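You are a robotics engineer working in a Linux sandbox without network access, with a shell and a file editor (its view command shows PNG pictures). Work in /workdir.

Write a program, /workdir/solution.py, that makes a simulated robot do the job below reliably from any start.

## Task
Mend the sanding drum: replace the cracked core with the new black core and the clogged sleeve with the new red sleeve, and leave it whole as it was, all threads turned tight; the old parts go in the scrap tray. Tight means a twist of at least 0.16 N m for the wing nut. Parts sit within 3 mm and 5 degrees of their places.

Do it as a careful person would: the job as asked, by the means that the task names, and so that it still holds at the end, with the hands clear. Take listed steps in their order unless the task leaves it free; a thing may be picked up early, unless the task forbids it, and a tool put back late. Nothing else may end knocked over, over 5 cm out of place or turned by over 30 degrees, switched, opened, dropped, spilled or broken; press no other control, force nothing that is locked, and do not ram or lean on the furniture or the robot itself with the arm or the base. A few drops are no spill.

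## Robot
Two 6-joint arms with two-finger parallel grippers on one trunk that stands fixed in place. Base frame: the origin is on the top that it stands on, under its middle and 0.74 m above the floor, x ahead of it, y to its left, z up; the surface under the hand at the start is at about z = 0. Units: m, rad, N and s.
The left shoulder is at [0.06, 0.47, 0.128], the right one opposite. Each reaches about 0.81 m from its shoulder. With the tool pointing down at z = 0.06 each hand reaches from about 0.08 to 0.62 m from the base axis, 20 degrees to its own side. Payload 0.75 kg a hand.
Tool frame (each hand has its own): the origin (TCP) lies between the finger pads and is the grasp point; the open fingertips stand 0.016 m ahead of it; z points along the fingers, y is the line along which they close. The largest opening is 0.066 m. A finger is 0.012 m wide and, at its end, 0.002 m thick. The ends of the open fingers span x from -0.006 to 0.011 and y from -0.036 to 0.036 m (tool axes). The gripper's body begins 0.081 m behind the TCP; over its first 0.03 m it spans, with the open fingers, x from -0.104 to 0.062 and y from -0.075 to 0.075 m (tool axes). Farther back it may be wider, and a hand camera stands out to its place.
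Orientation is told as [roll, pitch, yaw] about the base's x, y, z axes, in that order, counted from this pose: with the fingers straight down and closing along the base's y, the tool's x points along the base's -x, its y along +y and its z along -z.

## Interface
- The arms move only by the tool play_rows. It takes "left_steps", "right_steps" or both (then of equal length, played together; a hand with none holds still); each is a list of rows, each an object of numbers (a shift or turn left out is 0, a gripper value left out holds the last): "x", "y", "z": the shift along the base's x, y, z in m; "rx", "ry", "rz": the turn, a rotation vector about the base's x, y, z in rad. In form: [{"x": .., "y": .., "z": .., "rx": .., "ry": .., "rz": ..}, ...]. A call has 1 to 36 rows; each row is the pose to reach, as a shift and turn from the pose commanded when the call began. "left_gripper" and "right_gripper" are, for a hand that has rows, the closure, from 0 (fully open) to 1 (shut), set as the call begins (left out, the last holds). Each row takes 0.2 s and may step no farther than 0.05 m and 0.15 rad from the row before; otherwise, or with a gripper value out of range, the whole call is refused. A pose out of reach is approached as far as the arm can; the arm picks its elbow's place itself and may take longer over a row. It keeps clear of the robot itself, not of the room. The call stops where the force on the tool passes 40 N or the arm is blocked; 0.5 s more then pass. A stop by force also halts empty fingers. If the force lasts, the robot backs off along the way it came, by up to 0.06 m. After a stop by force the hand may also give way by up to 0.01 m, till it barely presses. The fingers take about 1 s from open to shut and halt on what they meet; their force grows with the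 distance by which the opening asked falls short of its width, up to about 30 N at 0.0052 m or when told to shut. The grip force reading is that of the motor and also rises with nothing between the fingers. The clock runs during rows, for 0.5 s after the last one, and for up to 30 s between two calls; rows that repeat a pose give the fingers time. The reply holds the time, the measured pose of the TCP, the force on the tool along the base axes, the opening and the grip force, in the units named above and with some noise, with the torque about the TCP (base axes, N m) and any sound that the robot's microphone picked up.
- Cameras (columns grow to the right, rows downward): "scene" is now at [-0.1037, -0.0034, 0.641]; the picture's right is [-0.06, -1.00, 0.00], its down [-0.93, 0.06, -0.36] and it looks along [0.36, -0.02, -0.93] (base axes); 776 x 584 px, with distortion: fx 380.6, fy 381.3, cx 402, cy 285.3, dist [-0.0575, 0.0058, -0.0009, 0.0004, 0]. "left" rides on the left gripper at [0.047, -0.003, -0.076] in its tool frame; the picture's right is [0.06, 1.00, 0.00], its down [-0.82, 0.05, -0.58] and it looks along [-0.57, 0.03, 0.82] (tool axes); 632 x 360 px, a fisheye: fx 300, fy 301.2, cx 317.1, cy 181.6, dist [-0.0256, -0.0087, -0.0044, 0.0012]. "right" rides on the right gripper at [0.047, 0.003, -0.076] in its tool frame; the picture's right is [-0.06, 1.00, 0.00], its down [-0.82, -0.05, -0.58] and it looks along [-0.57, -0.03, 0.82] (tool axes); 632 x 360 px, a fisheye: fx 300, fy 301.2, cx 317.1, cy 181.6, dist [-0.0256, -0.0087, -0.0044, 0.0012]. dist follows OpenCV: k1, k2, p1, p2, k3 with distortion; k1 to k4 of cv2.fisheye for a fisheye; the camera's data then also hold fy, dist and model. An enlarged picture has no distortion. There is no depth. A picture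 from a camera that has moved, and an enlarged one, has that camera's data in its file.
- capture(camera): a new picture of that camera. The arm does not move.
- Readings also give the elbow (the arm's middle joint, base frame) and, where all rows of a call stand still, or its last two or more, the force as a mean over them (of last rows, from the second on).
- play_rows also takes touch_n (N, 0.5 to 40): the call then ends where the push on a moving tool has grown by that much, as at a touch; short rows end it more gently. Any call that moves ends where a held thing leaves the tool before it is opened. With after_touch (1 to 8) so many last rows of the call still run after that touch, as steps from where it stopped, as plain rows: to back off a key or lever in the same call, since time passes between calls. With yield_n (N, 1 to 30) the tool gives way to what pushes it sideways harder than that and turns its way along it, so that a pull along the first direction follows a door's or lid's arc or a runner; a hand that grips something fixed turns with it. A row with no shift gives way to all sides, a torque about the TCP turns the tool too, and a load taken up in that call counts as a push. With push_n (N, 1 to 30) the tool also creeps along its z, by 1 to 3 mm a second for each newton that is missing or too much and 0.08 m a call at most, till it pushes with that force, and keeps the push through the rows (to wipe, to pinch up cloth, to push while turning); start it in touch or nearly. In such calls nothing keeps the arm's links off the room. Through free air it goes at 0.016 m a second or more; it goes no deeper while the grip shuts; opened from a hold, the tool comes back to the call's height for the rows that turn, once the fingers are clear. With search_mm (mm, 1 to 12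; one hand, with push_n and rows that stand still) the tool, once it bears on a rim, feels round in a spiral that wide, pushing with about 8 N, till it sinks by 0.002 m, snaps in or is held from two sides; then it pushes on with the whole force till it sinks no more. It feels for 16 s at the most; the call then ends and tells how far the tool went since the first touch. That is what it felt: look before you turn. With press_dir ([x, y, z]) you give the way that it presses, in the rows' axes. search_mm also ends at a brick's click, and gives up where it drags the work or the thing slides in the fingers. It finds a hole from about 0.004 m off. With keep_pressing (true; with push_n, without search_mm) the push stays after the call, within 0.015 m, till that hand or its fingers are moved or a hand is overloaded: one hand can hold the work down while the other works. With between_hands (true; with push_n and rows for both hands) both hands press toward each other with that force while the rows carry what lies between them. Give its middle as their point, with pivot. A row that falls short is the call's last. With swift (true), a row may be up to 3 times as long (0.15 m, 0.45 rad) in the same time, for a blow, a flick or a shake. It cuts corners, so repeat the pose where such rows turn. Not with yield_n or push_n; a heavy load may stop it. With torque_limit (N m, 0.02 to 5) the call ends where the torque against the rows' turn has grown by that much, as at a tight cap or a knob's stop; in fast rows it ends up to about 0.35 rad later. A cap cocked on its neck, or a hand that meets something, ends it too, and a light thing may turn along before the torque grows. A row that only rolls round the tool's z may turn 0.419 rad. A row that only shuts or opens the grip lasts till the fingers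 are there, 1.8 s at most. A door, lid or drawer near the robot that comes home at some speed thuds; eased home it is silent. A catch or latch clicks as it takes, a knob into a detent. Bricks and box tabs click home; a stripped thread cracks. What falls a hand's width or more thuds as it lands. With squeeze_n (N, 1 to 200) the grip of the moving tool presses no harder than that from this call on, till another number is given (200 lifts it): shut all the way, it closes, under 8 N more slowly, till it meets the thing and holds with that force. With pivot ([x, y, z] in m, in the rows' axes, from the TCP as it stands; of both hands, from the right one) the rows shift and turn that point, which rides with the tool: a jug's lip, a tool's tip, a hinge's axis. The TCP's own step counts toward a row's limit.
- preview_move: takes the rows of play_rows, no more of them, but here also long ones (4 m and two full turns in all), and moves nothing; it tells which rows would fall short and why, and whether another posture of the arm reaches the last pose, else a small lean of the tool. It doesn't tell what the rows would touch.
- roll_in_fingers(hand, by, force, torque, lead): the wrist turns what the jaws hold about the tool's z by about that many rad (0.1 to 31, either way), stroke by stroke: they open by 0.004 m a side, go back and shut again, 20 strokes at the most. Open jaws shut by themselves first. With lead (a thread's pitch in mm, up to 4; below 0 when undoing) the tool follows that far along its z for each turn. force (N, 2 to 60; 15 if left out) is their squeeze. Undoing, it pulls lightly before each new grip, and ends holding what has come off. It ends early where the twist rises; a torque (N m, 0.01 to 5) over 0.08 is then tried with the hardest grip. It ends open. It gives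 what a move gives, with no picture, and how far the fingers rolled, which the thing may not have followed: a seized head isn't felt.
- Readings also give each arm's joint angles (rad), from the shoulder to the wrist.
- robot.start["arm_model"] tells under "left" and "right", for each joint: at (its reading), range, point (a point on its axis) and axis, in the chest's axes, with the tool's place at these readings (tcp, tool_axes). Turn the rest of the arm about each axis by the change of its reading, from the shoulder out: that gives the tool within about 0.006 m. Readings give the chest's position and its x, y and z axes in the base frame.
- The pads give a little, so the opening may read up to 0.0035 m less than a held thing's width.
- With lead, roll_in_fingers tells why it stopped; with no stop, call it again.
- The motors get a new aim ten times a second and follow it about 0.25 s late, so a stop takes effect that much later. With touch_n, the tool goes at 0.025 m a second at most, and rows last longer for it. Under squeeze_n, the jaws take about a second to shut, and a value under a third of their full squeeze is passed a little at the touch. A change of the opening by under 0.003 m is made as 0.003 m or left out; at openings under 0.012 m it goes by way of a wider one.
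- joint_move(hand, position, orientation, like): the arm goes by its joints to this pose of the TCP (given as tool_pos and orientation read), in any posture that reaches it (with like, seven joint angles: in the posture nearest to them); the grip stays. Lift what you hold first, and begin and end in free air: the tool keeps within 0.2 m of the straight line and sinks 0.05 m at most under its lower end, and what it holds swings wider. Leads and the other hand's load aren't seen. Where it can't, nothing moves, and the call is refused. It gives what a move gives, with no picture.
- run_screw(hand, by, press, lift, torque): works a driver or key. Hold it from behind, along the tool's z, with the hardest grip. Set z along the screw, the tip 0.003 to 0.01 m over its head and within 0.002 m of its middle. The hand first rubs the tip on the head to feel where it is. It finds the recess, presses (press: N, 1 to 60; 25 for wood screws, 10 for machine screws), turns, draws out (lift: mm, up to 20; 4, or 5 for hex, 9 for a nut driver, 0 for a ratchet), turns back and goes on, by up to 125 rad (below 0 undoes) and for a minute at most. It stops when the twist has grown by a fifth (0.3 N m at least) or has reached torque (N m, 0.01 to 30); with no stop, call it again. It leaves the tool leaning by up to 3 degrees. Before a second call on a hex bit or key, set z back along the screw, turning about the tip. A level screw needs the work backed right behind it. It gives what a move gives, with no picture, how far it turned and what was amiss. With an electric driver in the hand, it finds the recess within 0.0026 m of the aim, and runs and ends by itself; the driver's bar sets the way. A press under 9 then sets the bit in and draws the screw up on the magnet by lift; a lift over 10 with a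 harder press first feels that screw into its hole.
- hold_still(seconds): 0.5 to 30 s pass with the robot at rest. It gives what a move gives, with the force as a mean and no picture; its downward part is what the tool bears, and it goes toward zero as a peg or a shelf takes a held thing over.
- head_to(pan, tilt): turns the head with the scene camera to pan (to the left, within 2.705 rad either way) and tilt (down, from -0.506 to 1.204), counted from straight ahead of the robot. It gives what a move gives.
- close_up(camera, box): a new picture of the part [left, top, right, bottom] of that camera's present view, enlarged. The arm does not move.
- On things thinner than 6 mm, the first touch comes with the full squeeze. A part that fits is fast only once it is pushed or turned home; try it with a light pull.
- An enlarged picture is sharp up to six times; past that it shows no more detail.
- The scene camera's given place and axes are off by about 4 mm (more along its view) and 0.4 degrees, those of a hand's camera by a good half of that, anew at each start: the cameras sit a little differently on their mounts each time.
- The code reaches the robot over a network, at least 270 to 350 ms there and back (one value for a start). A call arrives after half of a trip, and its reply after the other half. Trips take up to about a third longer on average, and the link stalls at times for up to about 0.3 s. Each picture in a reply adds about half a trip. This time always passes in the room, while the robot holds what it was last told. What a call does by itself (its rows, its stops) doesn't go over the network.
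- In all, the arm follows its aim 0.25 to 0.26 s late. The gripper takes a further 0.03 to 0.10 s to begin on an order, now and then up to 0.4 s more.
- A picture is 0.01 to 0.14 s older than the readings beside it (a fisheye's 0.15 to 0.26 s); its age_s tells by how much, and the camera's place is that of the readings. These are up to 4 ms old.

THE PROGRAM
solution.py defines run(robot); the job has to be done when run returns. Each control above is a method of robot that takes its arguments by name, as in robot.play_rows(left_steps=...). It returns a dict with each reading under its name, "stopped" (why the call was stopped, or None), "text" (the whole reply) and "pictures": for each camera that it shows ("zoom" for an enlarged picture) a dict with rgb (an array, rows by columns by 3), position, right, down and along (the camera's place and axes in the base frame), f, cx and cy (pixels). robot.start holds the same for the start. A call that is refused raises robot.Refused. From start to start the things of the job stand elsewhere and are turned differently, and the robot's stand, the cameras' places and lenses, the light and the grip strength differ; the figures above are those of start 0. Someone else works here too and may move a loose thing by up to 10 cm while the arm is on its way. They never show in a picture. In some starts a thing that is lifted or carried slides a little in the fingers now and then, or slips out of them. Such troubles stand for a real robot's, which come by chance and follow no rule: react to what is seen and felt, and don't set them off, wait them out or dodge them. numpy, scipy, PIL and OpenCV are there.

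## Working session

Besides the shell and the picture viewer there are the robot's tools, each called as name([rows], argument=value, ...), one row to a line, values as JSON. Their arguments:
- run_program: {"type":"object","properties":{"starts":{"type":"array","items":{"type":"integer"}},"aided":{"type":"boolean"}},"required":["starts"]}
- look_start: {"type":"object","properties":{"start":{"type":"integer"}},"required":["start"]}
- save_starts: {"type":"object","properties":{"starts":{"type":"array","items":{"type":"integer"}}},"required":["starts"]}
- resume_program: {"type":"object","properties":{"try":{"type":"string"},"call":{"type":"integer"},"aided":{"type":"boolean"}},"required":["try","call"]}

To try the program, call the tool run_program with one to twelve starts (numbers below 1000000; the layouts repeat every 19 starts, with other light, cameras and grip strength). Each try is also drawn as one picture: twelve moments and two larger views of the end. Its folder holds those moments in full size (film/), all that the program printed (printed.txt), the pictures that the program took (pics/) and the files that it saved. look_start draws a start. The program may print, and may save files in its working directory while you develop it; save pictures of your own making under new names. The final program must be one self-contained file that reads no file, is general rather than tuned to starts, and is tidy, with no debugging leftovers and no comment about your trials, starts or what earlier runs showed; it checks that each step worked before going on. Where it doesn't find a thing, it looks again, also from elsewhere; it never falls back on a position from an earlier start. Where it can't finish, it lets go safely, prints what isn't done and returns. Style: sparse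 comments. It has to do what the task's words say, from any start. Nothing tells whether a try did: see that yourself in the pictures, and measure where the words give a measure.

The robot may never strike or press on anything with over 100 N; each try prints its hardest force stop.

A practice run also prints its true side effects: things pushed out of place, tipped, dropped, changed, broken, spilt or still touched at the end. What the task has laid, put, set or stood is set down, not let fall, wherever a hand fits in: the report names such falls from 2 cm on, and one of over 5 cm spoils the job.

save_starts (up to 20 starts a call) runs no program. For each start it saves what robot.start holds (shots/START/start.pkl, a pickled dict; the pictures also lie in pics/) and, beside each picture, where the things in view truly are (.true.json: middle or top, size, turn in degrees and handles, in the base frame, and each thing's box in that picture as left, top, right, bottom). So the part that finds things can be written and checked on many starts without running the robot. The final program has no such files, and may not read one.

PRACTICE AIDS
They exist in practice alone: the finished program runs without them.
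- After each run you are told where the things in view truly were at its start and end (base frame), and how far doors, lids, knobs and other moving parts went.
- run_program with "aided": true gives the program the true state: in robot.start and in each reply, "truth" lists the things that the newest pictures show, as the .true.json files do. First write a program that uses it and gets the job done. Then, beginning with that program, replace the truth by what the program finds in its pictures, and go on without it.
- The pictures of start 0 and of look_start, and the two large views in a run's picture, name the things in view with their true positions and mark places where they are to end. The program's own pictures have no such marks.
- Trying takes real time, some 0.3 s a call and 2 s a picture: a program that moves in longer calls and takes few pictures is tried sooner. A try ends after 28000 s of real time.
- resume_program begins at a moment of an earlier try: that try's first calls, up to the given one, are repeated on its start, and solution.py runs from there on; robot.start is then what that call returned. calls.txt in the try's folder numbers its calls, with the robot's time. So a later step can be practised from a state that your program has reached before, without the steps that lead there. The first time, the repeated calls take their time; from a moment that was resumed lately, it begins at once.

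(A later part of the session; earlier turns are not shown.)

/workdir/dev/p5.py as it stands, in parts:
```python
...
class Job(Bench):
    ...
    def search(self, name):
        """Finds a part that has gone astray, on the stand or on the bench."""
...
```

```bash
cd /workdir/dev; cat > t33.py <<'E'
import re,glob,numpy as np
H={'wing nut':12.5,'washer':6,'clogged sleeve':24.75,'red sleeve':24.75,'cracked core':25,'black core':25}
n=0
for p in sorted(glob.glob('/workdir/runs/0[2-4]*/trace.txt')):
    if int(p.split('/')[3][:3])<23: continue
    picked=None
    for l in open(p):
        m=re.search(r'^(\d+) \S+\s+(pick|see_held|release) . \[([^\]]*)\] r\[([^\]]*)\].* w(\S+) ([a-z ]+) \[([^\]]*)\] y\S+ t(\d+)',l)
        if not m: continue
        b=np.array(m[3].split(),float); r=np.array(m[4].split(),float); t=np.array(m[7].split(),float)
        if np.hypot(*r[:2])>12: continue
        n+=m[2]=='pick'; dz=b[2]+H[m[6]]-t[2]
        if (dz>5.5 or int(m[8])>8) and picked!=(p,m[6]): picked=(p,m[6]); print(p.split('/')[3],m[1],m[2],m[6],'dz %.0f'%dz,'tilt',m[8],'w',m[5])
print(n)
E
python3 t33.py | tail -40
```

```text
Traceback (most recent call last):
  File "/workdir/dev/t33.py", line 12, in <module>
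    n+=m[2]=='pick'; dz=b[2]+H[m[6]]-t[2]
                             ~^^^^^^
KeyError: 'nut'
```

```bash
cd /workdir/dev; python3 sf.py 3 480 046_start128:218,221,257
```

```text
(no output)
```

View /tmp/a.png

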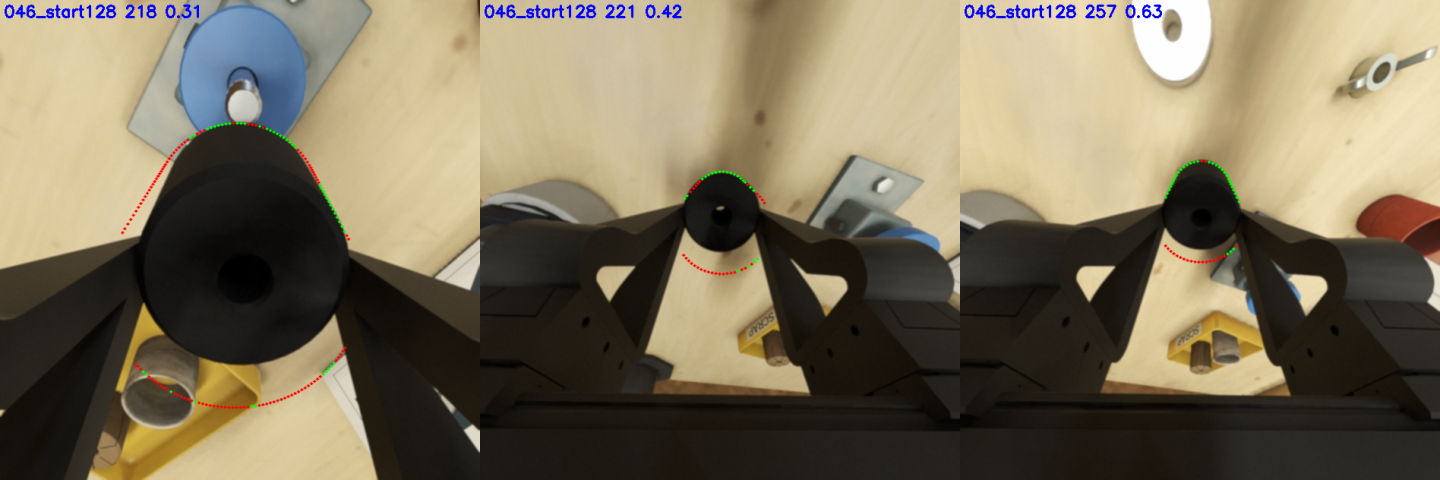

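```bash
cd /workdir; md5sum solution.py dev/old/final_045.py; wc -l solution.py; ls dev | head -100; ls
```

```text
2564ea3125703fcac9535d492fb464b1  solution.py
2564ea3125703fcac9535d492fb464b1  dev/old/final_045.py
1399 solution.py
a2.pkl
a2.py
a3.py
a4.py
a5.py
ctl0.py
ctl1.py
ds.py
dv.py
e1.py
e10.py
e11.py
e12.py
e13.py
e14.py
e15.py
e16.py
e17.py
e18.py
e19.py
e2.py
e3.py
e4.py
e5.py
e6.py
e7.py
e8.py
e9.py
fin.sh
fit0.py
kin0.py
lib0.py
mk.sh
mont.py
old
p1.py
p2.py
p3.py
p4.py
p5.py
p6.py
plot.py
res.py
sf.py
st.py
sub.py
t1.py
t10.py
t11.py
t12.py
t13.py
t14.py
t15.py
t16.py
t17.py
t18.py
t19.py
t2.py
t20.py
t21.py
t22.py
t23.py
t24.py
t25.py
t26.py
t27.py
t28.py
t29.py
t29o.py
t3.py
t30.py
t31.py
t32.py
t33.py
t4.py
t5.py
t6.py
t7.py
t8.py
t9.py
tl.py
tq.py
tr.sh
truth.py
tv.py
vis0.py
dev
pics
runs
shots
solution.py
start0
```

```bash
cd /workdir; sed -n 1,480p solution.py
```

```text
"""Mends the sanding drum: strips the spindle, scraps the old core and sleeve, and builds it up with the new ones."""
import re
from contextlib import suppress
from functools import partial
from itertools import product

import cv2
import numpy as np
from scipy.optimize import least_squares
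from scipy.spatial import cKDTree
from scipy.spatial.transform import Rotation

inv, norm = np.linalg.inv, np.linalg.norm
DOWN = np.diag([-1., 1., -1.])


class Trouble(Exception):
    """A step did not work and cannot be mended."""


class Mishap(Exception):
    """A step went wrong and can be tried again."""


def turn(vector):
    return Rotation.from_rotvec(vector).as_matrix()


def turn_vector(R):
    return Rotation.from_matrix(R).as_rotvec()


def unit(v):
    return v / (norm(v, axis=-1, keepdims=True) + 1e-12)


def pose(p, R=None):
    T = np.eye(4)
    T[:3, 3] = p
    T[:3, :3] = np.eye(3) if R is None else R
    return T


def upright(x, y, z=0., yaw=0.):
    return pose([x, y, z], turn([0, 0, yaw]))


def lifted(T, dz):
    return pose([0, 0, dz]) @ T


def apply(T, points):
    return np.asarray(points) @ T[:3, :3].T + T[:3, 3]


def gap(A, B):
    """Shift and turn that lead from pose A to pose B."""
    return np.r_[B[:3, 3] - A[:3, 3], turn_vector(B[:3, :3] @ A[:3, :3].T)]


def moved(T, step):
    return pose(T[:3, 3] + step[:3], turn(step[3:]) @ T[:3, :3])


def between(A, B, step, angle):
    g = gap(A, B)
    n = max(1, int(np.ceil(max(norm(g[:3]) / step, norm(g[3:]) / angle))))
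    return [moved(A, g * i / n) for i in range(1, n + 1)]


def tool(p, yaw, tilt=0.):
    """Tool pose with the fingers down, leaning by tilt towards the heading yaw."""
    return pose(p, turn([0, 0, yaw]) @ turn([0, -tilt, 0]) @ DOWN)


def heading(T):
    return np.arctan2(-T[0, 1], T[1, 1])


def lean(T):
    return np.arctan2(-T[2, 0], -T[2, 2])


def wrap(angle, period=2 * np.pi):
    return (angle + period / 2) % period - period / 2


COOL, DARK, RED, YELLOW, ANY, STEEL, HIDES = range(7)


def rings(*profile):
    """Points of a turned body, from pairs of radius and height in mm."""
    a = np.linspace(0, 2 * np.pi, 72, endpoint=False)
    return np.vstack([np.c_[r * np.cos(a), r * np.sin(a), np.full(72, z)] for r, z in profile]) / 1000


def slab(length, width, corner, *profile):
    """Points of a rounded rectangle, from pairs of inset and height in mm."""
    points = rings(*[(corner - inset, z) for inset, z in profile])
    return points + np.sign(points) * [length / 2 - corner, width / 2 - corner, 0] / 1000


def wing(side):
    edge = (10.6, 3.2), (18.8, 6.3), (23.8, 18), (23.9, 19.6), (22.8, 21.7), (20.5, 23.6), (19, 23.8), (17.3, 23), (9, 14)
    return np.array([[x, side * r, z] for r, z in edge for x in (-2.5, 2.5)]) / 1000


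def fingers(width):
    corners = np.array([[8.4, .25, 16.8], [-1.7, .25, 16.8], [8.4, 1.7, 16.8], [-1.7, 1.7, 16.8],
                        [24, .25, -63.2], [-15.4, .25, -63.2], [24, 37.6, -63.2], [-15.4, 37.6, -63.2]]) / 1000
    return [((corners + [0, width / 2, 0]) * [1, side, 1], DARK, 2 + side) for side in (-1, 1)]


# A shape is a list of convex pieces, from the top down: points, look of the edge, group for the coarse search.
CORE = rings((21, 0), (23, 2), (23, 48), (21, 50))
SLEEVE = rings((25.5, 0), (26, .5), (26, 49), (25.5, 49.5))
SHAPES = {
    'wing nut': [(rings((5.25, 14.2)), ANY, 1), (wing(1), ANY, 1), (wing(-1), ANY, 1), (rings((9, 14.2)), ANY, 1),
                 (rings((11.25, 0), (9, 14.2)), ANY, 1), (rings((11.25, 0)), ANY, 1), (rings((5.25, 0)), ANY, 1)],
    'washer': [(rings((6.5, 12)), ANY, 0), (rings((24.25, 12)), ANY, 1), (rings((25.5, 10.75)), STEEL, 1),
               (rings((24.25, 0), (25.5, 1.25), (25.5, 10.75), (24.25, 12)), HIDES, 0)],
    'clogged sleeve': [(rings((24.2, 49.5)), ANY, 1), (SLEEVE, ANY, 1), (rings((24.2, 0)), ANY, 1)],
    'red sleeve': [(rings((24.2, 49.5)), ANY, 0), (SLEEVE, RED, 1), (rings((24.2, 0)), ANY, 0)],
    'cracked core': [(CORE, ANY, 1)],
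    'black core': [(CORE, DARK, 1)],
    'tray': [(slab(170, 130, 12, (3, 0), (0, 35)), YELLOW, 1)]}
SEATS = {'wing nut': .136, 'washer': .124, 'clogged sleeve': .074, 'red sleeve': .074, 'cracked core': .074,
         'black core': .074}
TIP = .154
SPINDLE_END = [(rings((4, 154.5)), ANY, 1), (rings((4, 154.5), (5, 153.5)), ANY, 0)]
CELL = .0025
GRID = np.moveaxis(np.mgrid[-.15:.6:CELL, -.55:.55:CELL], 0, -1)

# Size, height and colour of the patch that a thing makes on the bench.
PATCHES = {
    'stand': ((.08, .12), .008, lambda light, red, yellow: (red + yellow < -.13) & (light > -.9) & (light < .05)),
    'tray': ((.17, .13), .018, lambda light, red, yellow: (yellow > .28) & (red < .25)),
    'black core': ((.046, .046), .025, lambda light, red, yellow: (light < -1) & (red < .2)),
    'red sleeve': ((.052, .052), .025, lambda light, red, yellow: red > .3)}

# How a part may come to rest: lean of its axis, and roll about it.
LYING = [(0, 0), (np.pi / 2, 0), (.5, 0)]
RESTS = {'wing nut': [(0, 0), (1.745, .24), (1.745, -.24), (np.pi, 0), (1.1, 0), (.6, 0), (.6, np.pi / 2)],
         'washer': [(0, 0), (.3, 0)],
         'clogged sleeve': LYING, 'red sleeve': LYING, 'cracked core': LYING, 'black core': LYING}


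def body(name, T):
    return apply(T, np.vstack([piece[0] for piece in SHAPES[name]]))


def foot(name, T):
    """The point under a part's middle, level with its lowest point."""
    points = body(name, T)
    return np.r_[points[:, :2].mean(0), points[:, 2].min()]


def resting(name, tip, roll):
    R = turn([0, tip, 0]) @ turn([0, 0, roll])
    return pose(-foot(name, pose([0, 0, 0], R)), R)


def slant(T):
    return np.arccos(np.clip(T[2, 2], -1, 1))


def is_bench(light, red, yellow):
    return (light > -.75) & (red + yellow > -.11) & (red + yellow < .28)


def top_of(stack):
    return max([.074] + [SEATS[name] + body(name, np.eye(4))[:, 2].max() for name in stack])


def stand_shape(stack):
    """The stand with these parts on it, lowest first."""
    top = 1000 * top_of(stack)
    spindle = [(rings((4, 154.5)), ANY, 0), (rings((4, 154.5), (5, 153.5), (5, top)), HIDES, 0)]
    pieces = [] if 'wing nut' in stack else spindle
    shown = [name for name in stack if name != 'wing nut'][-1:]
    for name in reversed(stack):
        pieces += [(points + [0, 0, SEATS[name]], cue if name in shown else HIDES, 2 * group)
                   for points, cue, group in SHAPES[name] if points[:, 2].any()]
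    return pieces + [(rings((26, 62), (26.5, 62.7), (26.5, 73.3), (26, 74)), COOL, 0 if stack else 2),
                     (slab(54, 54, 4, (0, 8), (0, 48)), HIDES, 0),
                     (slab(80, 120, 1.5, (.7, 0), (0, 1), (0, 7), (.7, 8)), COOL, 1)]


def patches(size, mask, other, seen):
    """Places where the mask fills a patch of this size with little else around it, best first."""
    yaws = np.arange(0, np.pi, np.pi / 18) if size[0] != size[1] else [0.]
    half = int((norm(size) / 2 + .03) / CELL)
    cells = np.moveaxis(np.mgrid[-half:half + 1, -half:half + 1], 0, -1) * CELL
    scores = []
    for yaw in yaws:
        out = (abs(cells @ turn([0, 0, yaw])[:2, :2]) - np.array(size) / 2).max(-1)
        inner, band = out < 0, (out > .012) & (out < .028)
        hits, area, clutter, around = [cv2.filter2D((m & seen).astype(np.float32), -1, k / k.sum(), borderType=0)
                                       for m, k in ((mask, inner), (seen, inner), (other, band), (seen, band))]
        scores.append(hits / (area + .1) * (1 - 1.6 * clutter / (around + .05)))
    score, which = np.max(scores, 0), np.argmax(scores, 0)
    for _ in range(8):
        at = np.unravel_index(score.argmax(), score.shape)
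        if score[at] > .08:
            yield upright(*GRID[at], 0, yaws[which[at]])
        score[norm(GRID - GRID[at], axis=2) < max(.05, min(size))] = 0


def sample(image, spots):
    flat = spots.astype(np.float32).reshape(len(spots), -1, 2)
    return cv2.remap(image, flat, None, cv2.INTER_LINEAR, borderMode=cv2.BORDER_REPLICATE).reshape(*spots.shape[:-1], -1)


class Shot:
    """A picture, and the fitting of shapes to its edges."""

    def __init__(self, picture, correction=np.eye(4)):
        axes = Rotation.from_matrix(np.array([picture[k] for k in ('right', 'down', 'along')]).T).as_matrix()
        self.T = correction @ pose(picture['position'], axes)
        self.K = np.array([[picture['f'], 0, picture['cx']], [0, picture.get('fy', picture['f']), picture['cy']], [0, 0, 1]])
        rgb = cv2.undistort(picture['rgb'], self.K, np.array(picture.get('dist', np.zeros(5)), float))
        self.image = cv2.GaussianBlur(rgb.astype(np.float32), (0, 0), .7)
        r, g, b = np.log(cv2.GaussianBlur(self.image, (0, 0), .8) + 12).transpose(2, 0, 1)
        light = (r + g + b) / 3
        self.cues = np.stack([4 * (b - r), -1.5 * light, 3 * (r - g), 3 * (g - b), 5 * light, 4 * (b - r)])
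        self.covers = []

    def project(self, points):
        local = (points - self.T[:3, 3]) @ self.T[:3, :3]
        return local[..., :2] / np.maximum(local[..., 2:], 1e-3) * self.K.diagonal()[:2] + self.K[:2, 2]

    def hull(self, points):
        points = points[cv2.convexHull(self.project(points).astype(np.float32), returnPoints=False)[:, 0]]
        points = np.vstack([points, points[:1]])
        spots = self.project(points)
        return points, spots, unit(np.diff(spots, axis=0))[:, ::-1] * [1, -1]

    def cover(self, shape, T):
        self.covers += [self.hull(apply(T, piece[0])) for piece in shape]

    def shows(self, spots, covers, margin=3):
        seen = ((spots > 5) & (spots < np.array(self.image.shape[1::-1]) - 6)).all(-1)
        for _, corners, normals in covers:
            seen &= (spots @ normals.T - (corners[:-1] * normals).sum(1)).max(-1) > margin
        return seen

    def outline(self, shape, T):
        """Points on the visible edges, with their outward normals in the picture, cues and groups."""
        covers, found = list(self.covers), []
        above = unit(apply(inv(T), self.T[:3, 3]))[2]
        for points, cue, group in shape if above > .3 else shape[::-1]:
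            if not np.ptp(points[:, 2]) and (above if points[0, 2] else -above) < .15:
                continue
            corners, spots, normals = hull = self.hull(apply(T, points))
            run = np.r_[0, np.cumsum(norm(np.diff(spots, axis=0), axis=1))]
            at = np.linspace(0, run[-1], int(np.clip(run[-1] / 5, 40, 300)), endpoint=False)
            points = np.c_[[np.interp(at, run, c) for c in corners.T]].T
            keep = self.shows(self.project(points), covers) & (cue != HIDES)
            side = np.searchsorted(run, at[keep], 'right') - 1
            found.append((points[keep], normals[side], np.full(len(side), cue), np.full(len(side), group)))
            covers.append(hull)
        return [np.concatenate(column) for column in zip(*found)]

    def read_cues(self, spots, cues, blur=0):
        values = np.zeros(spots.shape[:-1])
        for cue in set(cues):
            image = cv2.GaussianBlur(self.cues[cue], (0, 0), blur) if blur else self.cues[cue]
            values[cues == cue] = sample(image, spots[cues == cue])[..., 0]
        return values

    def best_shift(self, spots, normals, cues, reach, steps=25):
        """The shift in the picture that lays these edges best, and its score."""
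        step = max(1.5, reach / steps)
        line = np.arange(-reach, reach + step / 2, step) if reach else np.zeros(1)
        shifts = np.stack(np.meshgrid(line, line), -1).reshape(-1, 2)
        few = slice(None, None, 1 + len(spots) // 120)
        spots, across, cues = spots[few, None] + shifts, (step + 1) * normals[few, None], cues[few]
        along = across[..., ::-1] * [1, -1]
        a, b, c, d = self.read_cues(np.stack([spots - across, spots + across, spots - along, spots + along], 1),
                                    cues, step / 2).transpose(1, 0, 2)
        score = (np.where(cues[:, None] == ANY, abs(a - b), a - b) - abs(c - d)).clip(-.2, .6).mean(0)
        return shifts[score.argmax()], score.max()

    def edges(self, spots, normals, cues, span):
        """How far along its normal each edge lies, and whether one was found."""
        t = np.arange(-span - 4, span + 4.1, .5)
        line = spots[:, None] + t[:, None] * normals[:, None]
        along = normals[:, None, ::-1] * [1.5, -1.5]
        colour = sum(sample(self.image, line + k * along) for k in (-1, 0, 1)) / 3
        slope = norm(colour[:, 2:] - colour[:, :-2], axis=2)[:, 6:-6]
        cue = self.read_cues(line, cues)
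        fits = np.where(cues[:, None] >= ANY, 1, (cue[:, :-16] + cue[:, 3:-13] - cue[:, 13:-3] - cue[:, 16:]).clip(0, 2) / 2)
        t, peak = t[8:-8], (slope[:, 1:-1] >= slope[:, :-2]) & (slope[:, 1:-1] >= slope[:, 2:])
        score = np.sqrt(slope[:, 1:-1]) * fits * peak * np.exp(-(t / span) ** 2)
        i, k = np.arange(len(spots)), score.argmax(1)
        a, b, c = slope[i, k], slope[i, k + 1], slope[i, k + 2]
        return t[k] + .25 * (a - c) / np.minimum(a - 2 * b + c, -1e-6), peak[i, k] & (fits[i, k] > .15) & (b > 3)

    def fit(self, shape, guess, spread, reach=0, start=None):
        """The pose of a shape near the guess, and the share of its edges that the picture bears out."""
        T, prior = guess if start is None else start, np.diag(1 / np.array(spread) ** 2)
        coarse = [(reach, 6), (max(10, reach / 3), 6), (max(6, reach / 12), 5)] if reach else [(0, 8)]
        for stage, (reach, span) in enumerate(coarse + [(0, 5), (0, 3), (0, 2), (0, 2)]):
            points, normals, cues, groups = self.outline(shape, T)
            if (groups > 0).sum() < 12:
                return guess, 0.
            spots, shifts = self.project(points), np.zeros((len(points), 2))
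            for group in set(groups) - {0} if reach else ():
                mine = groups == group if stage else groups > 0
                shifts[mine] = self.best_shift(spots[mine], normals[mine], cues[mine], reach)[0]
            offset, found = self.edges(spots + shifts, normals, cues, span)
            found &= (groups > 0) | (not reach)
            axes = turn([0, 0, heading(guess)]).T
            motions = [*axes, *[np.cross(axis, points - T[:3, 3]) for axis in axes]]
            J = np.array([((self.project(points + 1e-5 * m) - spots) * normals).sum(1) for m in motions]).T / 1e-5
            back = (gap(T, guess).reshape(2, 3) @ axes.T).ravel()
            miss, offset = offset, offset + (shifts * normals).sum(1)
            for scale in np.geomspace(span, max(.6, span / 4), 5):
                weight = found / (1 + (miss / scale) ** 2) ** 2 / (2 * max(1, span / 3)) ** 2
                x = np.linalg.solve((J.T * weight) @ J + prior, (J.T * weight) @ offset + prior @ back)
                miss = offset - J @ x
            T = moved(T, (x.reshape(2, 3) @ axes).ravel())
        good = found & (abs(miss) < 1.5)
        return T, min(good[groups == group].mean() for group in set(groups) - {0})

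    def match(self, shape, guess, spread, reach=0):
        """Fits again from nearer and farther, since an edge close by can mislead one fit."""
        T, share = self.fit(shape, guess, spread, reach)
        for depth, side in (.045, .0005), (-.045, -.0005), (.025, .001), (0, -.0015), (0, .0015), (-.025, 0):
            if .3 < share < .9:
                start = pose(depth * (T[:3, 3] - self.T[:3, 3]) + side * self.T[:3, 1]) @ T
                T, share = max((T, share), self.fit(shape, guess, spread, start=start), key=lambda f: f[1])
        return T, share

    def pixels(self, length, point):
        return length * self.K[0, 0] / norm(point - self.T[:3, 3])

    def box_round(self, spot):
        half = np.clip(self.pixels(.08, spot), 45, 130)
        middle = np.clip(self.project(spot + [0, 0, .012]), half, np.array(self.image.shape[1::-1]) - half)
        return [int(v) for v in (*(middle - half), *(middle + half))]

    def likeliest(self, shape, guesses, spread, reach, count):
        """The best fit among the guesses whose edges promise most."""
        def promise(T):
            points, normals, cues, groups = self.outline(shape, T)
            main = groups > 0
            if main.sum() <= 25:
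                return -1
            return self.best_shift(self.project(points[main]), normals[main], cues[main], reach, 14)[1]

        fits = [self.fit(shape, T, spread, reach) for T in sorted(guesses, key=promise)[-count:]]
        return self.match(shape, max(fits, key=lambda f: f[1])[0], spread)

    def recognise(self, name, spot):
        """The pose of a loose part near this spot, however it lies."""
        guesses = []
        for tip, roll in RESTS[name]:
            yaws = np.arange(0, 2 * np.pi, np.pi / 12) if tip or name == 'wing nut' else [0]
            guesses += [upright(*spot, yaw) @ resting(name, tip, roll) for yaw in yaws]
        T, share = self.likeliest(SHAPES[name], guesses, [.012, .012, .012, .1, .1, .1], self.pixels(.024, spot), 10)
        inside = np.linspace(body(name, T), body(name, T).mean(0), 4)
        return T, share * min(1, self.shows(self.project(inside), self.covers).mean() / .6)

    def chart(self, height):
        """The level at this height seen from above: light, red and yellow against the bench's, and what is in view."""
        spots = self.project(np.dstack([GRID, np.full(GRID.shape[:2], height)]))
        seen = self.shows(spots, self.covers)
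        r, g, b = np.log(sample(self.image, spots) + 12).transpose(2, 0, 1)
        tints = np.array([(r + g + b) / 3, r - g, g - b])
        bench = seen & (tints[0] > 4.5) & (tints[1] + tints[2] > .15) & (tints[2] < .5)
        return tints - (np.median(tints[:, bench], 1)[:, None, None] if bench.any() else 0), seen

    def find(self, name, shape):
        size, height, colour = PATCHES[name]
        tints, seen = self.chart(height)
        for guess in patches(size, colour(*tints), ~is_bench(*tints), seen):
            T, share = self.fit(shape, guess, [.01, .01, 1e-4, 1e-4, 1e-4, .1], .012 * self.K[0, 0] / self.T[2, 3])
            if share > (.5 if name == 'tray' else .7):
                return T
        return None


class Chain:
    """Kinematics of one arm."""

    def __init__(self, start, side):
        model = start['arm_model'][side]
        chest = pose(start['chest position'], np.array(start['chest axes']).T)
        self.used = [i for i, a in enumerate(model['axis']) if norm(a) > .5]
        self.zero = np.array(model['at'])[self.used]
        self.limits = np.array(model['range'])[self.used]
        self.points = apply(chest, model['point'])[self.used]
        self.axes = unit(np.array(model['axis'])[self.used] @ chest[:3, :3].T)
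        self.tip = chest @ pose(model['tcp'], Rotation.from_matrix(np.array(model['tool_axes']).T).as_matrix())

    def forward(self, q):
        T, axes, points = np.eye(4), [], []
        for E, a, p in zip(turn(self.axes * (q - self.zero)[:, None]), self.axes, self.points):
            axes.append(T[:3, :3] @ a)
            points.append(apply(T, p))
            T = T @ pose(p - E @ p, E)
        T = T @ self.tip
        return T, np.vstack([np.cross(axes, T[:3, 3] - points).T, np.array(axes).T])

    def solve(self, T, q):
        q = np.array(q, float)
        for _ in range(30):
            now, J = self.forward(q)
            e = gap(now, T)
            if abs(e).max() < 1e-5:
                break
            d = np.linalg.solve(J.T @ J + 1e-5 * np.eye(6), J.T @ e)
            q += d * min(1, .4 / abs(d).max())
        return q


class Arm:
    """One arm, steered in true coordinates through its sag, friction and joint offsets."""

    def __init__(self, robot, side):
        self.robot, self.side, self.reply = robot, side, robot.start
        self.chain = Chain(robot.start, side)
        self.command, self.adrift, self.hemmed_in = self.read(), True, False
        self.offsets = np.zeros(6)
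        self.bias = np.zeros((2, 6))

    def reading(self, name):
        return np.array(self.reply[f'{self.side}_{name}'])

    def read(self):
        return pose(self.reading('tool_pos'), Rotation.from_euler('xyz', self.reading('orientation')).as_matrix() @ DOWN)

    def joints(self):
        return self.chain.solve(self.read(), self.reading('joint angles')[self.chain.used])

    def where(self):
        return self.chain.forward(self.joints() + self.offsets)[0]

    def trail(self, q, sense):
        """How far each joint's command has to lead it when it turns in this sense."""
        lever = self.chain.forward(q)[1][2]
        forth = np.array([.0025, -.002, -.0015, .003, .003 + .07 * lever[4], .003]) + self.bias[0]
        back = np.array([-.0025, .07 * lever[1], -.013, -.003, -.003 + .07 * lever[4], -.003]) + self.bias[1]
        return (forth + back) / 2 + sense * (forth - back) / 2

    def rows(self, poses):
        keys = 'x', 'y', 'z', 'rx', 'ry', 'rz'
        return {f'{self.side}_steps': [dict(zip(keys, map(float, gap(self.command, T)))) for T in poses]}

    def play(self, poses, grip=None, **options):
        """Sends the poses as rows; returns why the robot stopped, if it did."""
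        if grip is not None:
            options[f'{self.side}_gripper'] = float(grip)
        for i in range(0, len(poses), 36):
            part = poses[i:i + 36]
            self.reply = self.robot.play_rows(**self.rows(part), **options)
            short = [why for name, why in self.reply.items() if 'out of reach' in name]
            stop, self.hemmed_in = self.reply['stopped'] or ''.join(short), bool(short)
            if stop:
                self.command, self.adrift = self.command_after(stop, [self.command] + part), True
                return stop
            self.command = part[-1]
        return None

    def command_after(self, stop, poses):
        row = re.search(r'row (\d+)', stop)
        if not row or 'line' not in stop:
            return self.read()
        last, way = poses[min(int(row[1]), len(poses) - 1)], unit(gap(poses[1], poses[-1])[:3])
        return pose(way * (way @ gap(last, self.read())[:3])) @ last

    def move(self, *goals, step=.03, learn=True, **options):
        here, q = self.where(), self.joints() + self.offsets
        poses, sense, rest = [self.command], np.zeros(6), q
        for goal in goals:
            for T in between(here, goal, step, .12):
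                q = self.chain.solve(T, q)
                sense, rest = np.where(abs(q - rest) > .001, [np.sign(q - rest), q], [sense, rest])
                aim = self.chain.forward(q - self.offsets + self.trail(q, sense))[0]
```

```bash
cd /workdir; sed -n 480,930p solution.py
```

```text
                aim = self.chain.forward(q - self.offsets + self.trail(q, sense))[0]
                poses += between(poses[-1], aim, .049, .148)
            here = goal
        stop = self.play(poses[1:] + poses[-1:], **options)
        if learn and not stop:
            miss = np.clip(q - self.offsets - self.joints(), -.015, .015) * (sense != 0)
            self.bias += miss * (.375 + .125 * np.outer([1, -1], sense))
        return stop

    def settle(self, goal, within=.001, tries=5):
        for _ in range(tries):
            self.move(goal)
            miss = gap(self.where(), goal)
            if norm(miss[:2]) < within and abs(miss[2]) < 1.5 * within:
                break

    def keep_at(self, point):
        miss = point - self.where()[:3, 3]
        if norm(miss) > .002:
            self.play([pose(.8 * miss.clip(-.006, .006)) @ self.command])

    def anchor(self):
        """A short move by the joints fixes the commanded pose anew."""
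        T = lifted(self.read(), .012)
        angles = Rotation.from_matrix(T[:3, :3] @ DOWN).as_euler('xyz')
        with suppress(self.robot.Refused):
            self.reply = self.robot.joint_move(hand=self.side, position=T[:3, 3].tolist(), orientation=angles.tolist(),
                                               like=self.reading('joint angles').tolist())
            self.command, self.adrift = T, False
            self.bias *= 0

    def grip(self, closure, **options):
        self.play([self.command], grip=closure, **options)
        return float(self.reading('grip_width'))

    def roll(self, angle, pace=.41, **options):
        """Turns the hand about its own axis, anticlockwise from above for a positive angle."""
        way = np.r_[0, 0, 0, -angle * self.command[:3, 2]]
        n = int(np.ceil(abs(angle) / pace))
        return self.play([moved(self.command, way * i / n) for i in range(n + 1)], **options)


NARROW, WIDE = [187, 0, 447, 260], [67, 0, 567, 360]
EYE, SIGHT = np.array([.047, 0, -.076]), np.array([-.34, 0, .94])
PAD, FINGERTIP = np.array([.003, 0, .009]), np.array([.003, 0, .0168])
OPEN, TRAVEL = .066, .205
MARGINS = .003, -.002, -.006
TILTS = (0, .2, .35, .5, .62, .75, -.2, -.35, -.5, -.62)
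LOOKOUTS = np.array([[.09, 0, 0], [.03, .14, 0], [.03, -.14, 0], [-.1, .1, 0], [-.1, -.1, 0], [.1, .3, 0], [.1, -.3, 0]])
SCRAP, SPARES = ('clogged sleeve', 'cracked core'), ('black core', 'red sleeve')
PERCHING = 'wing nut', 'clogged sleeve', 'red sleeve'
NUT_FREE, PITCH = .145, .0015
FORK, SWING = .52, 1.92
# Opening on the part, height of the grip over its foot, reach of the fingertips past that, squeeze.
GRIPS = {'wing nut': (.0467, .0185, .0143, 25), 'washer': (.0500, .006, .0033, 28),
         'clogged sleeve': (.0508, .024, .008, 8), 'red sleeve': (.0498, .023, .008, 10),
         'cracked core': (.045, .024, .008, 20), 'black core': (.0435, .023, .008, 15)}
# Boxes round the open hand in its own axes: lowest and highest corner.
FINGERS = [[[max(-3 - .33 * d, -25), -35 - .42 * d, 16 - d], [min(9 + .33 * d, 31), 35 + .42 * d, 26 - d]]
           for d in range(10, 101, 10)]
HULL = np.array(FINGERS + [[[-37, -80, -140], [39, 80, -78]], [[28, -18, -105], [66, 18, -67]],
                           [[-108, -29, -150], [0, 29, -83]], [[-75, -75, -300], [62, 75, -140]]]) / 1000
HEELS = np.array([[.066, 0, -.067], [-.108, 0, -.083]])
# The robot's own parts on the bench: the leaning post of its head, and the foot of an arm.
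POST = np.vstack([rings((42, z)) - [z / 6000, 0, 0] for z in range(50, 400, 25)])[::4]
FOOT = rings((110, 20), (85, 80), (70, 160))[::2]


def viewing(point, yaw, tilt, distance):
    return tool(point, yaw, tilt) @ pose(-EYE - distance * SIGHT)


def backed(grip, distance):
    """The pose from which the camera sees what this grip is to take."""
    return grip @ pose(PAD - EYE - distance * SIGHT)


def keyed(name, T):
    return name == 'wing nut' or slant(T) > .1


def crosswise(name, T, yaw):
    """Whether this heading takes the nut by its hub, or a lying part by its ends."""
    return keyed(name, T) and abs(wrap(yaw - heading(T), np.pi)) > .7


def opening(name, T, yaw):
    return .044 if name == 'wing nut' and crosswise(name, T, yaw) else OPEN


def gripping(name, T, yaw, tilt):
    _, height, depth, _ = GRIPS[name]
    if crosswise(name, T, yaw):
        height, depth = (.008, .005) if name == 'wing nut' else (height, .023)
    point = apply(T, [0, 0, height])
    room = (point[2] - foot(name, T)[2] - .005 * abs(np.sin(tilt))) / np.cos(tilt)
    return tool(point, yaw, tilt) @ pose([0, 0, min(depth, room)] - FINGERTIP)


def putting(name, held, spot, yaw, tilt):
    T = tool([0, 0, 0], yaw, tilt)
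    return pose(spot - foot(name, T @ held)) @ T


def tidied(name, T):
    """The same pose of a part, level if it nearly is, and with a round part's y axis level."""
    if slant(T) < .1:
        return upright(*T[:3, 3], heading(T))
    if name == 'wing nut':
        return T
    return upright(*T[:3, 3], np.arctan2(T[1, 2], T[0, 2])) @ pose([0, 0, 0], turn([0, slant(T), 0]))


def aloft(T):
    return lifted(T, max(0, TRAVEL - T[2, 3]))


def aside(T, tilt):
    """The pose from which the camera sees the spindle past a held part."""
    return upright(*(.01 if tilt > 0 else .028) * np.array([np.cos(heading(T)), np.sin(heading(T))])) @ T


def cloud(shape, T):
    points = np.vstack([np.linspace(p, np.roll(p, 1, 0), 20).reshape(-1, 3) for p, _, _ in shape])
    return np.unique((apply(T, points) / .005).round(), axis=0) * .005


def clearance(T, points, width=OPEN):
    out = abs(apply(inv(T), points)[:, None] - HULL.mean(1)) - np.diff(HULL, axis=1)[:, 0] / 2
    out[:, :len(FINGERS), 1] += (OPEN - width) / 2
    return min((norm(out.clip(0), axis=2) + out.max(2).clip(max=0)).min(), apply(T, HEELS)[:, 2].min() - .003)


class Hand(Arm):
    """An arm with its camera, and what it holds."""

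    def __init__(self, robot, side):
        super().__init__(robot, side)
        self.mount, self.views = np.eye(4), []
        self.stand = self.load = self.held = self.span = None
        self.resting = False

    def azimuth(self, point):
        return np.arctan2(*(point - self.chain.points[0])[1::-1])

    def twist(self, T):
        return wrap(heading(T) - self.azimuth(T[:3, 3]))

    def posture(self, T):
        swing = wrap(self.azimuth(T[:3, 3]) - self.azimuth(self.chain.tip[:3, 3]))
        return self.chain.solve(T, [self.chain.zero[0] + self.chain.axes[0, 2] * swing, 0, 1.4, 0, 1.5, 0])

    def reaches(self, T):
        q, (low, high) = self.posture(T), self.chain.limits.T
        inside = (q > low + .15).all() and (q < high - .15).all()
        return inside and q[2] > .62 and norm(gap(self.chain.forward(q)[0], T)) < .001

    def outward(self, T, distance):
        return upright(*distance * unit((T[:3, 3] - self.chain.points[0])[:2])) @ T

    def admits(self, T, margin):
        """Whether the robot's guard against meeting itself lets the hand get there."""
        goal = self.chain.forward(self.posture(self.outward(lifted(T, -.01), -margin)) - self.offsets)[0]
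        poses = [aloft(self.where()), *self.route(goal)[:2], *between(aloft(goal), goal, .008, 1)]
        short = re.search(r'short: row ([\d, ]+)', self.robot.preview_move(**self.rows(poses))['text'])
        return not short or max(map(int, re.findall(r'\d+', short[1]))) < 4

    def go(self, *goals, **options):
        self.resting = False
        stop = self.move(*goals, **options)
        if self.load and abs(self.reading('grip_width') - self.span) > .005:
            name, self.load = self.load, None
            raise Mishap(f'the {name} has left the fingers')
        if stop:
            raise Mishap(f'the {self.side} arm was stopped')

    def lower(self, goal):
        """Goes down in short stages; returns whether the way was free."""
        for T in between(self.where(), goal, .014, 1):
            self.go(T, step=.005, learn=False)
            lag = gap(T, self.where())[2]
            if lag > .006:
                self.play([lifted(self.command, -.004)])
                if gap(T, self.where())[2] > lag - .002:
                    return False
        return True

    def enclose(self, goal, width=OPEN):
        self.travel(lifted(goal, .05))
        self.go(lifted(goal, .04), grip=1 - width / OPEN)
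        if not self.lower(goal):
            raise Mishap('the fingers came down on something')
        self.settle(goal)

    def swing(self, spot, twist, pace=.41, **options):
        """Rolls the hand over this spot to this twist; returns whether it met resistance."""
        for _ in range(5):
            stop = self.roll(twist - self.twist(self.where()), pace, **options)
            if not stop or 'left the tool' not in stop:
                break
            self.move(pose(spot, self.where()[:3, :3]), learn=False)
        return bool(stop)

    def rise(self):
        if self.hemmed_in:
            self.go(self.outward(lifted(self.where(), .005), .012), learn=False)
        if self.where()[2, 3] < TRAVEL - .01:
            self.go(aloft(self.where()), step=.015)
        if not self.load and self.reading('grip_width') < .064:
            self.grip(0)
        if self.adrift:
            self.anchor()

    def route(self, goal):
        ends = aloft(self.where()), aloft(goal)
        middle = (ends[0][:3, 3] + ends[1][:3, 3]) / 2
        twist, tilt = np.mean([(self.twist(T), lean(T)) for T in ends], 0)
        return tool(middle, self.azimuth(middle) + twist, tilt), ends[1], goal

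    def travel(self, goal):
        way = gap(self.where(), goal)
        if norm(way[:2]) < .04 and norm(way[3:]) < .5 and abs(self.twist(goal) - self.twist(self.where())) < .5:
            return self.go(goal, step=.015)
        self.rise()
        self.go(*self.route(goal))

    def rest(self):
        if not self.resting:
            self.travel(tool([.3, self.chain.points[0, 1], .32], 0))
            self.resting = True

    def shot(self, box=NARROW):
        picture = self.robot.close_up(camera=self.side, box=box)['pictures']['zoom']
        return Shot(picture, self.where() @ self.mount @ inv(self.read()))

    def look(self, box=NARROW):
        shot = self.shot(box)
        shot.cover(fingers(self.reading('grip_width')), self.where())
        return shot

    def sight_fingers(self):
        """Finds where the camera truly sits on the hand."""
        T, share = self.shot().match(fingers(self.reading('grip_width')), self.where(), [.003] * 3 + [.004] * 3, 40)
        if share > .6:
            self.mount = inv(T) @ self.where() @ self.mount
        return share > .6

    def learn(self, stand, anchor):
        """Fits the joints' offsets to all views of the stand."""
        self.views.append((self.joints(), inv(self.where()) @ stand @ pose([0, 0, .1])))

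        def errors(x):
            misses = [gap(upright(*x[6:8], .1, x[8]), self.chain.forward(q + x[:6])[0] @ seen) for q, seen in self.views]
            return np.r_[np.ravel(misses / np.repeat([.001, .005], 3)), x[:6] / [.02, .02, .02, .04, .04, .06],
                         (x[6:8] - anchor[:2, 3]) / .006]

        start = np.r_[self.offsets, stand[:2, 3], heading(stand)]
        self.offsets = least_squares(errors, start, x_scale=.01, loss='soft_l1', f_scale=2).x[:6]
        self.keep_stand(self.where() @ self.views[-1][1] @ pose([0, 0, -.1]))

    def keep_stand(self, T):
        self.stand = upright(*(apply(T, [0, 0, .14]) - [0, 0, .14]), heading(T))

    def release(self):
        self.load = None
        self.grip(max(0, .85 - self.reading('grip_width') / OPEN), squeeze_n=200)


class Bench:
    """What is where, and how the hands can get at it."""

    def __init__(self, hands):
        self.hands = hands
        self.stack = ['cracked core', 'clogged sleeve', 'washer', 'wing nut']
        self.nut = upright(0, 0, SEATS['wing nut'])
        self.places = {}
        self.clutter = np.zeros((0, 3))
        self.failed_grips = []
        self.laid = set(SPARES)

    def shape(self, name):
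        return stand_shape(self.stack) if name == 'stand' else SHAPES[name]

    def seated(self, name):
        return self.nut if name == 'wing nut' else pose([0, 0, SEATS[name]])

    def over(self, name, spot, margin=0.):
        size = np.array(PATCHES[name][0])
        return (abs(apply(inv(self.places[name]), spot)[:2]) < size / 2 - margin).all()

    def perched(self, spot):
        return spot[2] > .05 and self.over('stand', spot)

    def grounded(self, name, T, shot):
        """The pose moved along the line of sight on to whatever lies under it."""
        spot, ray = foot(name, T), T[:3, 3] - shot.T[:3, 3]
        floor = .008 if self.over('stand', spot, .006) else .004 if self.over('tray', spot) else 0
        return tidied(name, T if self.perched(spot) else pose(ray * (floor - spot[2]) / ray[2]) @ T)

    def move_tray(self, T):
        before = self.places.get('tray', T)
        after = upright(*T[:2, 3], 0, heading(before) + wrap(heading(T) - heading(before), np.pi))
        for name, place in self.places.items():
            if name in GRIPS and self.over('tray', foot(name, place)):
                self.places[name] = after @ inv(before) @ place
        self.places['tray'] = after

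    def cover_tall(self, shot, name, spot):
        """Masks the tall things that stand between the camera and this spot."""
        eye = shot.T[:3, 3]
        for other, T in self.places.items():
            pieces = [apply(T, piece[0]) for piece in self.shape(other) if other != name]
            shot.covers += [shot.hull(p) for p in pieces
                            if p[:, 2].max() > spot[2] + .04 and norm(p.mean(0) - eye) < norm(spot - eye)]

    def note_clutter(self, shot):
        tints, seen = shot.chart(0.)
        strange = (seen & ~is_bench(*tints) & (tints[0] > -.9)).astype(np.uint8)
        strange = cv2.morphologyEx(strange, cv2.MORPH_OPEN, np.ones((5, 5)))
        strange = cv2.morphologyEx(strange, cv2.MORPH_CLOSE, np.ones((9, 9)))
        heights = np.minimum(1.6 * CELL * strange.cumsum(0) + .02, .3)
        rim = (strange > cv2.erode(strange, np.ones((3, 3)))) | (strange > 0) & (np.indices(strange.shape) % 6 == 0).all(0)
        feet = [FOOT + [*hand.chain.points[0, :2], 0] for hand in self.hands]
        self.clutter = np.vstack([np.c_[GRID[rim], heights[rim]], POST, *feet])

    def obstacles(self, near, *skip):
        points = np.vstack([self.clutter] + [cloud(self.shape(n), T) for n, T in self.places.items() if n not in skip])
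        return np.vstack([points[norm(points[:, :2] - near[:2], axis=1) < .35], [0, 0, -1]])

    def nearest_first(self, spot):
        return sorted(self.hands, key=lambda hand: norm(spot - hand.chain.points[0]))

    def clear_view(self, but=None):
        for hand in self.hands:
            if hand is not but:
                hand.rest()

    def hopeless(self, grip):
        return sum(norm(gap(grip, T) / np.repeat([.02, .18], 3)) < 1 for T in self.failed_grips) > 1

    def best_yaw(self, hand, spot, tilt, poses, skip, yaws, margin=MARGINS[0], width=OPEN):
        """The roomiest heading in which the hand reaches all poses; the first of them is the grip."""
        azimuth, points = hand.azimuth(spot), self.obstacles(spot, *skip)
        twists = np.arange(-2.25, 2.3, .25) if yaws is None else wrap(np.array(yaws) - azimuth)
        options = []
        for twist in twists[abs(twists) < 2.75]:
            grip, *others = poses(azimuth + twist)
            room = min(clearance(grip, points, width), *(clearance(T, points) for T in others))
            if room > margin:
                options.append(((.002 + .01 * abs(tilt)) * abs(twist) - min(room, .02), azimuth + twist))
        for _, yaw in sorted(options):
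            if all(map(hand.reaches, poses(yaw))) and not self.hopeless(poses(yaw)[0]):
                self.clear_view(but=hand)
                if hand.admits(poses(yaw)[0], .015 if margin > 0 else 0):
                    return yaw
        return None

    def stand_view(self, hand, yaw, tilt, distance=.22):
        stand = self.places['stand'] if hand.stand is None else hand.stand
        return viewing(stand[:3, 3] + [0, 0, .07], yaw, tilt, distance)

    def yaw_at_stand(self, hand, name, tilt, mounting, yaws=None):
        def poses(yaw):
            grip = gripping(name, lifted(self.places['stand'], SEATS[name]), yaw, tilt)
            return [grip, aside(aloft(grip), tilt) if mounting else aloft(grip), self.stand_view(hand, yaw, tilt)]
        return self.best_yaw(hand, self.places['stand'][:3, 3], tilt, poses, ['stand', name], yaws)

    def yaw_on_bench(self, hand, name, tilt, grip, yaws, margin=MARGINS[0], width=OPEN):
        def poses(yaw):
            T = grip(yaw, tilt)
            return [T, aloft(T), backed(T, .18)]
        spot = grip(0, 0)[:3, 3]
        skip = [name, 'stand'] if self.perched(spot) else [name]
        return self.best_yaw(hand, spot, tilt, poses, skip, yaws, margin, width)

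    def parking_spots(self, hand, name, lying):
        stand = self.places['stand'][:3, 3]
        home = self.places['tray'][:3, 3] if name in SCRAP else stand
        spots = np.dstack([GRID, 0 * GRID[..., 0]])[::8, ::8].reshape(-1, 3)
        spots = spots[(norm(spots - stand, axis=1) < .28) & (spots[:, 0] > .08)]
        room = cKDTree(self.obstacles(stand, name)[:, :2]).query(spots[:, :2])[0]
        merit = np.minimum(room, .11) - .1 * norm(spots - stand, axis=1)
        for user in {hand, self.nearest_first(home)[0]}:
            merit -= .4 * norm((spots - user.chain.points[0])[:, :2], axis=1).clip(.45)
        chosen = []
        for i in np.argsort(-merit):
            if room[i] > .045 and not self.over('tray', spots[i]) and all(norm(spots[i] - spot) > .035 for spot in chosen):
                chosen.append(spots[i])
        return chosen[:24 if lying else 12]

    def tray_spots(self, hand, name):
        spots = apply(self.places['tray'], [[x, y, .004] for x in (-.036, .036) for y in (0, -.02, .02)])
        order = np.tile([0, 1, 1], 2) - norm(spots - hand.chain.points[0], axis=1)
        others = [foot(n, T) for n, T in self.places.items() if n in GRIPS and n != name]
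        return [spot for spot in spots[np.argsort(order)] if all(norm(spot - p) > .06 for p in others)]

    def can_stand_up(self, name, spot, axis):
        """Whether there will be room to stand up a part that is laid at this spot with its axis this way."""
        T = upright(*spot, np.arctan2(axis[1], axis[0])) @ resting(name, RESTS[name][1][0], 0)
        points = self.obstacles(spot, name)
        for (yaws, tilt, end), hand in product(self.ways(name, T, 'bench'), self.hands):
            grip = gripping(name, T, yaws[0], tilt)
            if abs(tilt - end) > 1 and abs(hand.twist(grip)) < 2.5 and all(
                    clearance(P, points) > .008 and hand.reaches(P) for P in (grip, aloft(grip), backed(grip, .18))):
                return True
        return False

    def plan_drop(self, hand, name, held, target, tilt):
        """The spot and the heading for putting a held part down, if this hand can."""
        if target == 'stand':
            yaw = self.yaw_at_stand(hand, name, tilt, True)
            return None if yaw is None else (self.places['stand'][:3, 3], yaw)
        lying = slant(tool([0, 0, 0], 0, tilt) @ held) > .8
        for spot in self.tray_spots(hand, name) if target == 'tray' else self.parking_spots(hand, name, lying):
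            put, yaws = partial(putting, name, held, spot), None
            if lying and name not in SCRAP:
                yaws = [yaw for yaw in hand.azimuth(spot) + np.arange(-2, 2.1, .5)
                        if self.can_stand_up(name, spot, (put(yaw, tilt) @ held)[:3, 2])]
            yaw = self.yaw_on_bench(hand, name, tilt, put, yaws)
            if yaw is not None:
                return spot, yaw
        return None

    def ways(self, name, T, target):
        """Headings and tilts for taking a part and for putting it down, those that stand it up first."""
        both = heading(T) + np.array([0, np.pi])
        options = []
        if slant(T) < .1:
            options = [(i, both if keyed(name, T) else None, tilt, tilt) for i, tilt in enumerate(TILTS)]
        for yaw, tilt in product(both, TILTS if slant(T) >= .1 and target != 'stand' else ()):
            tip = np.arctan2(T[:2, 2] @ [np.cos(yaw), np.sin(yaw)], T[2, 2])
            for rest in (0, np.sign(tip) * RESTS[name][1][0], tip) if target == 'bench' else (tip,):
                end = np.clip(tilt + tip - rest, -.75, .88)
                miss = abs(tilt + tip - rest - end)
                if miss < .42:
                    options.append((abs(rest) + miss + .2 * abs(tilt) + .1 * abs(end), [yaw], tilt, end))
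        options = [option[1:] for option in sorted(options, key=lambda option: option[0])]
        if target == 'bench' and keyed(name, T) and name not in self.stack:
            angles = np.linspace(.8, 2.34, 9) if name == 'wing nut' else [1.57]
            options += [(np.add.outer(both, angles).ravel(), tilt, tilt) for tilt in TILTS]
        return options

    def plan(self, name, target, margin):
        """Hand, heading and tilt for taking a part, and the tilt for putting it down."""
        T = self.places['stand'] @ self.seated(name) if name in self.stack else self.places[name]
        for (yaws, tilt, end), hand in product(self.ways(name, T, target), self.nearest_first(T[:3, 3])):
            if name in self.stack:
                yaw = self.yaw_at_stand(hand, name, tilt, False, yaws)
            else:
                width = OPEN if yaws is None else opening(name, T, yaws[0])
                yaw = self.yaw_on_bench(hand, name, tilt, partial(gripping, name, T), yaws, margin, width)
```

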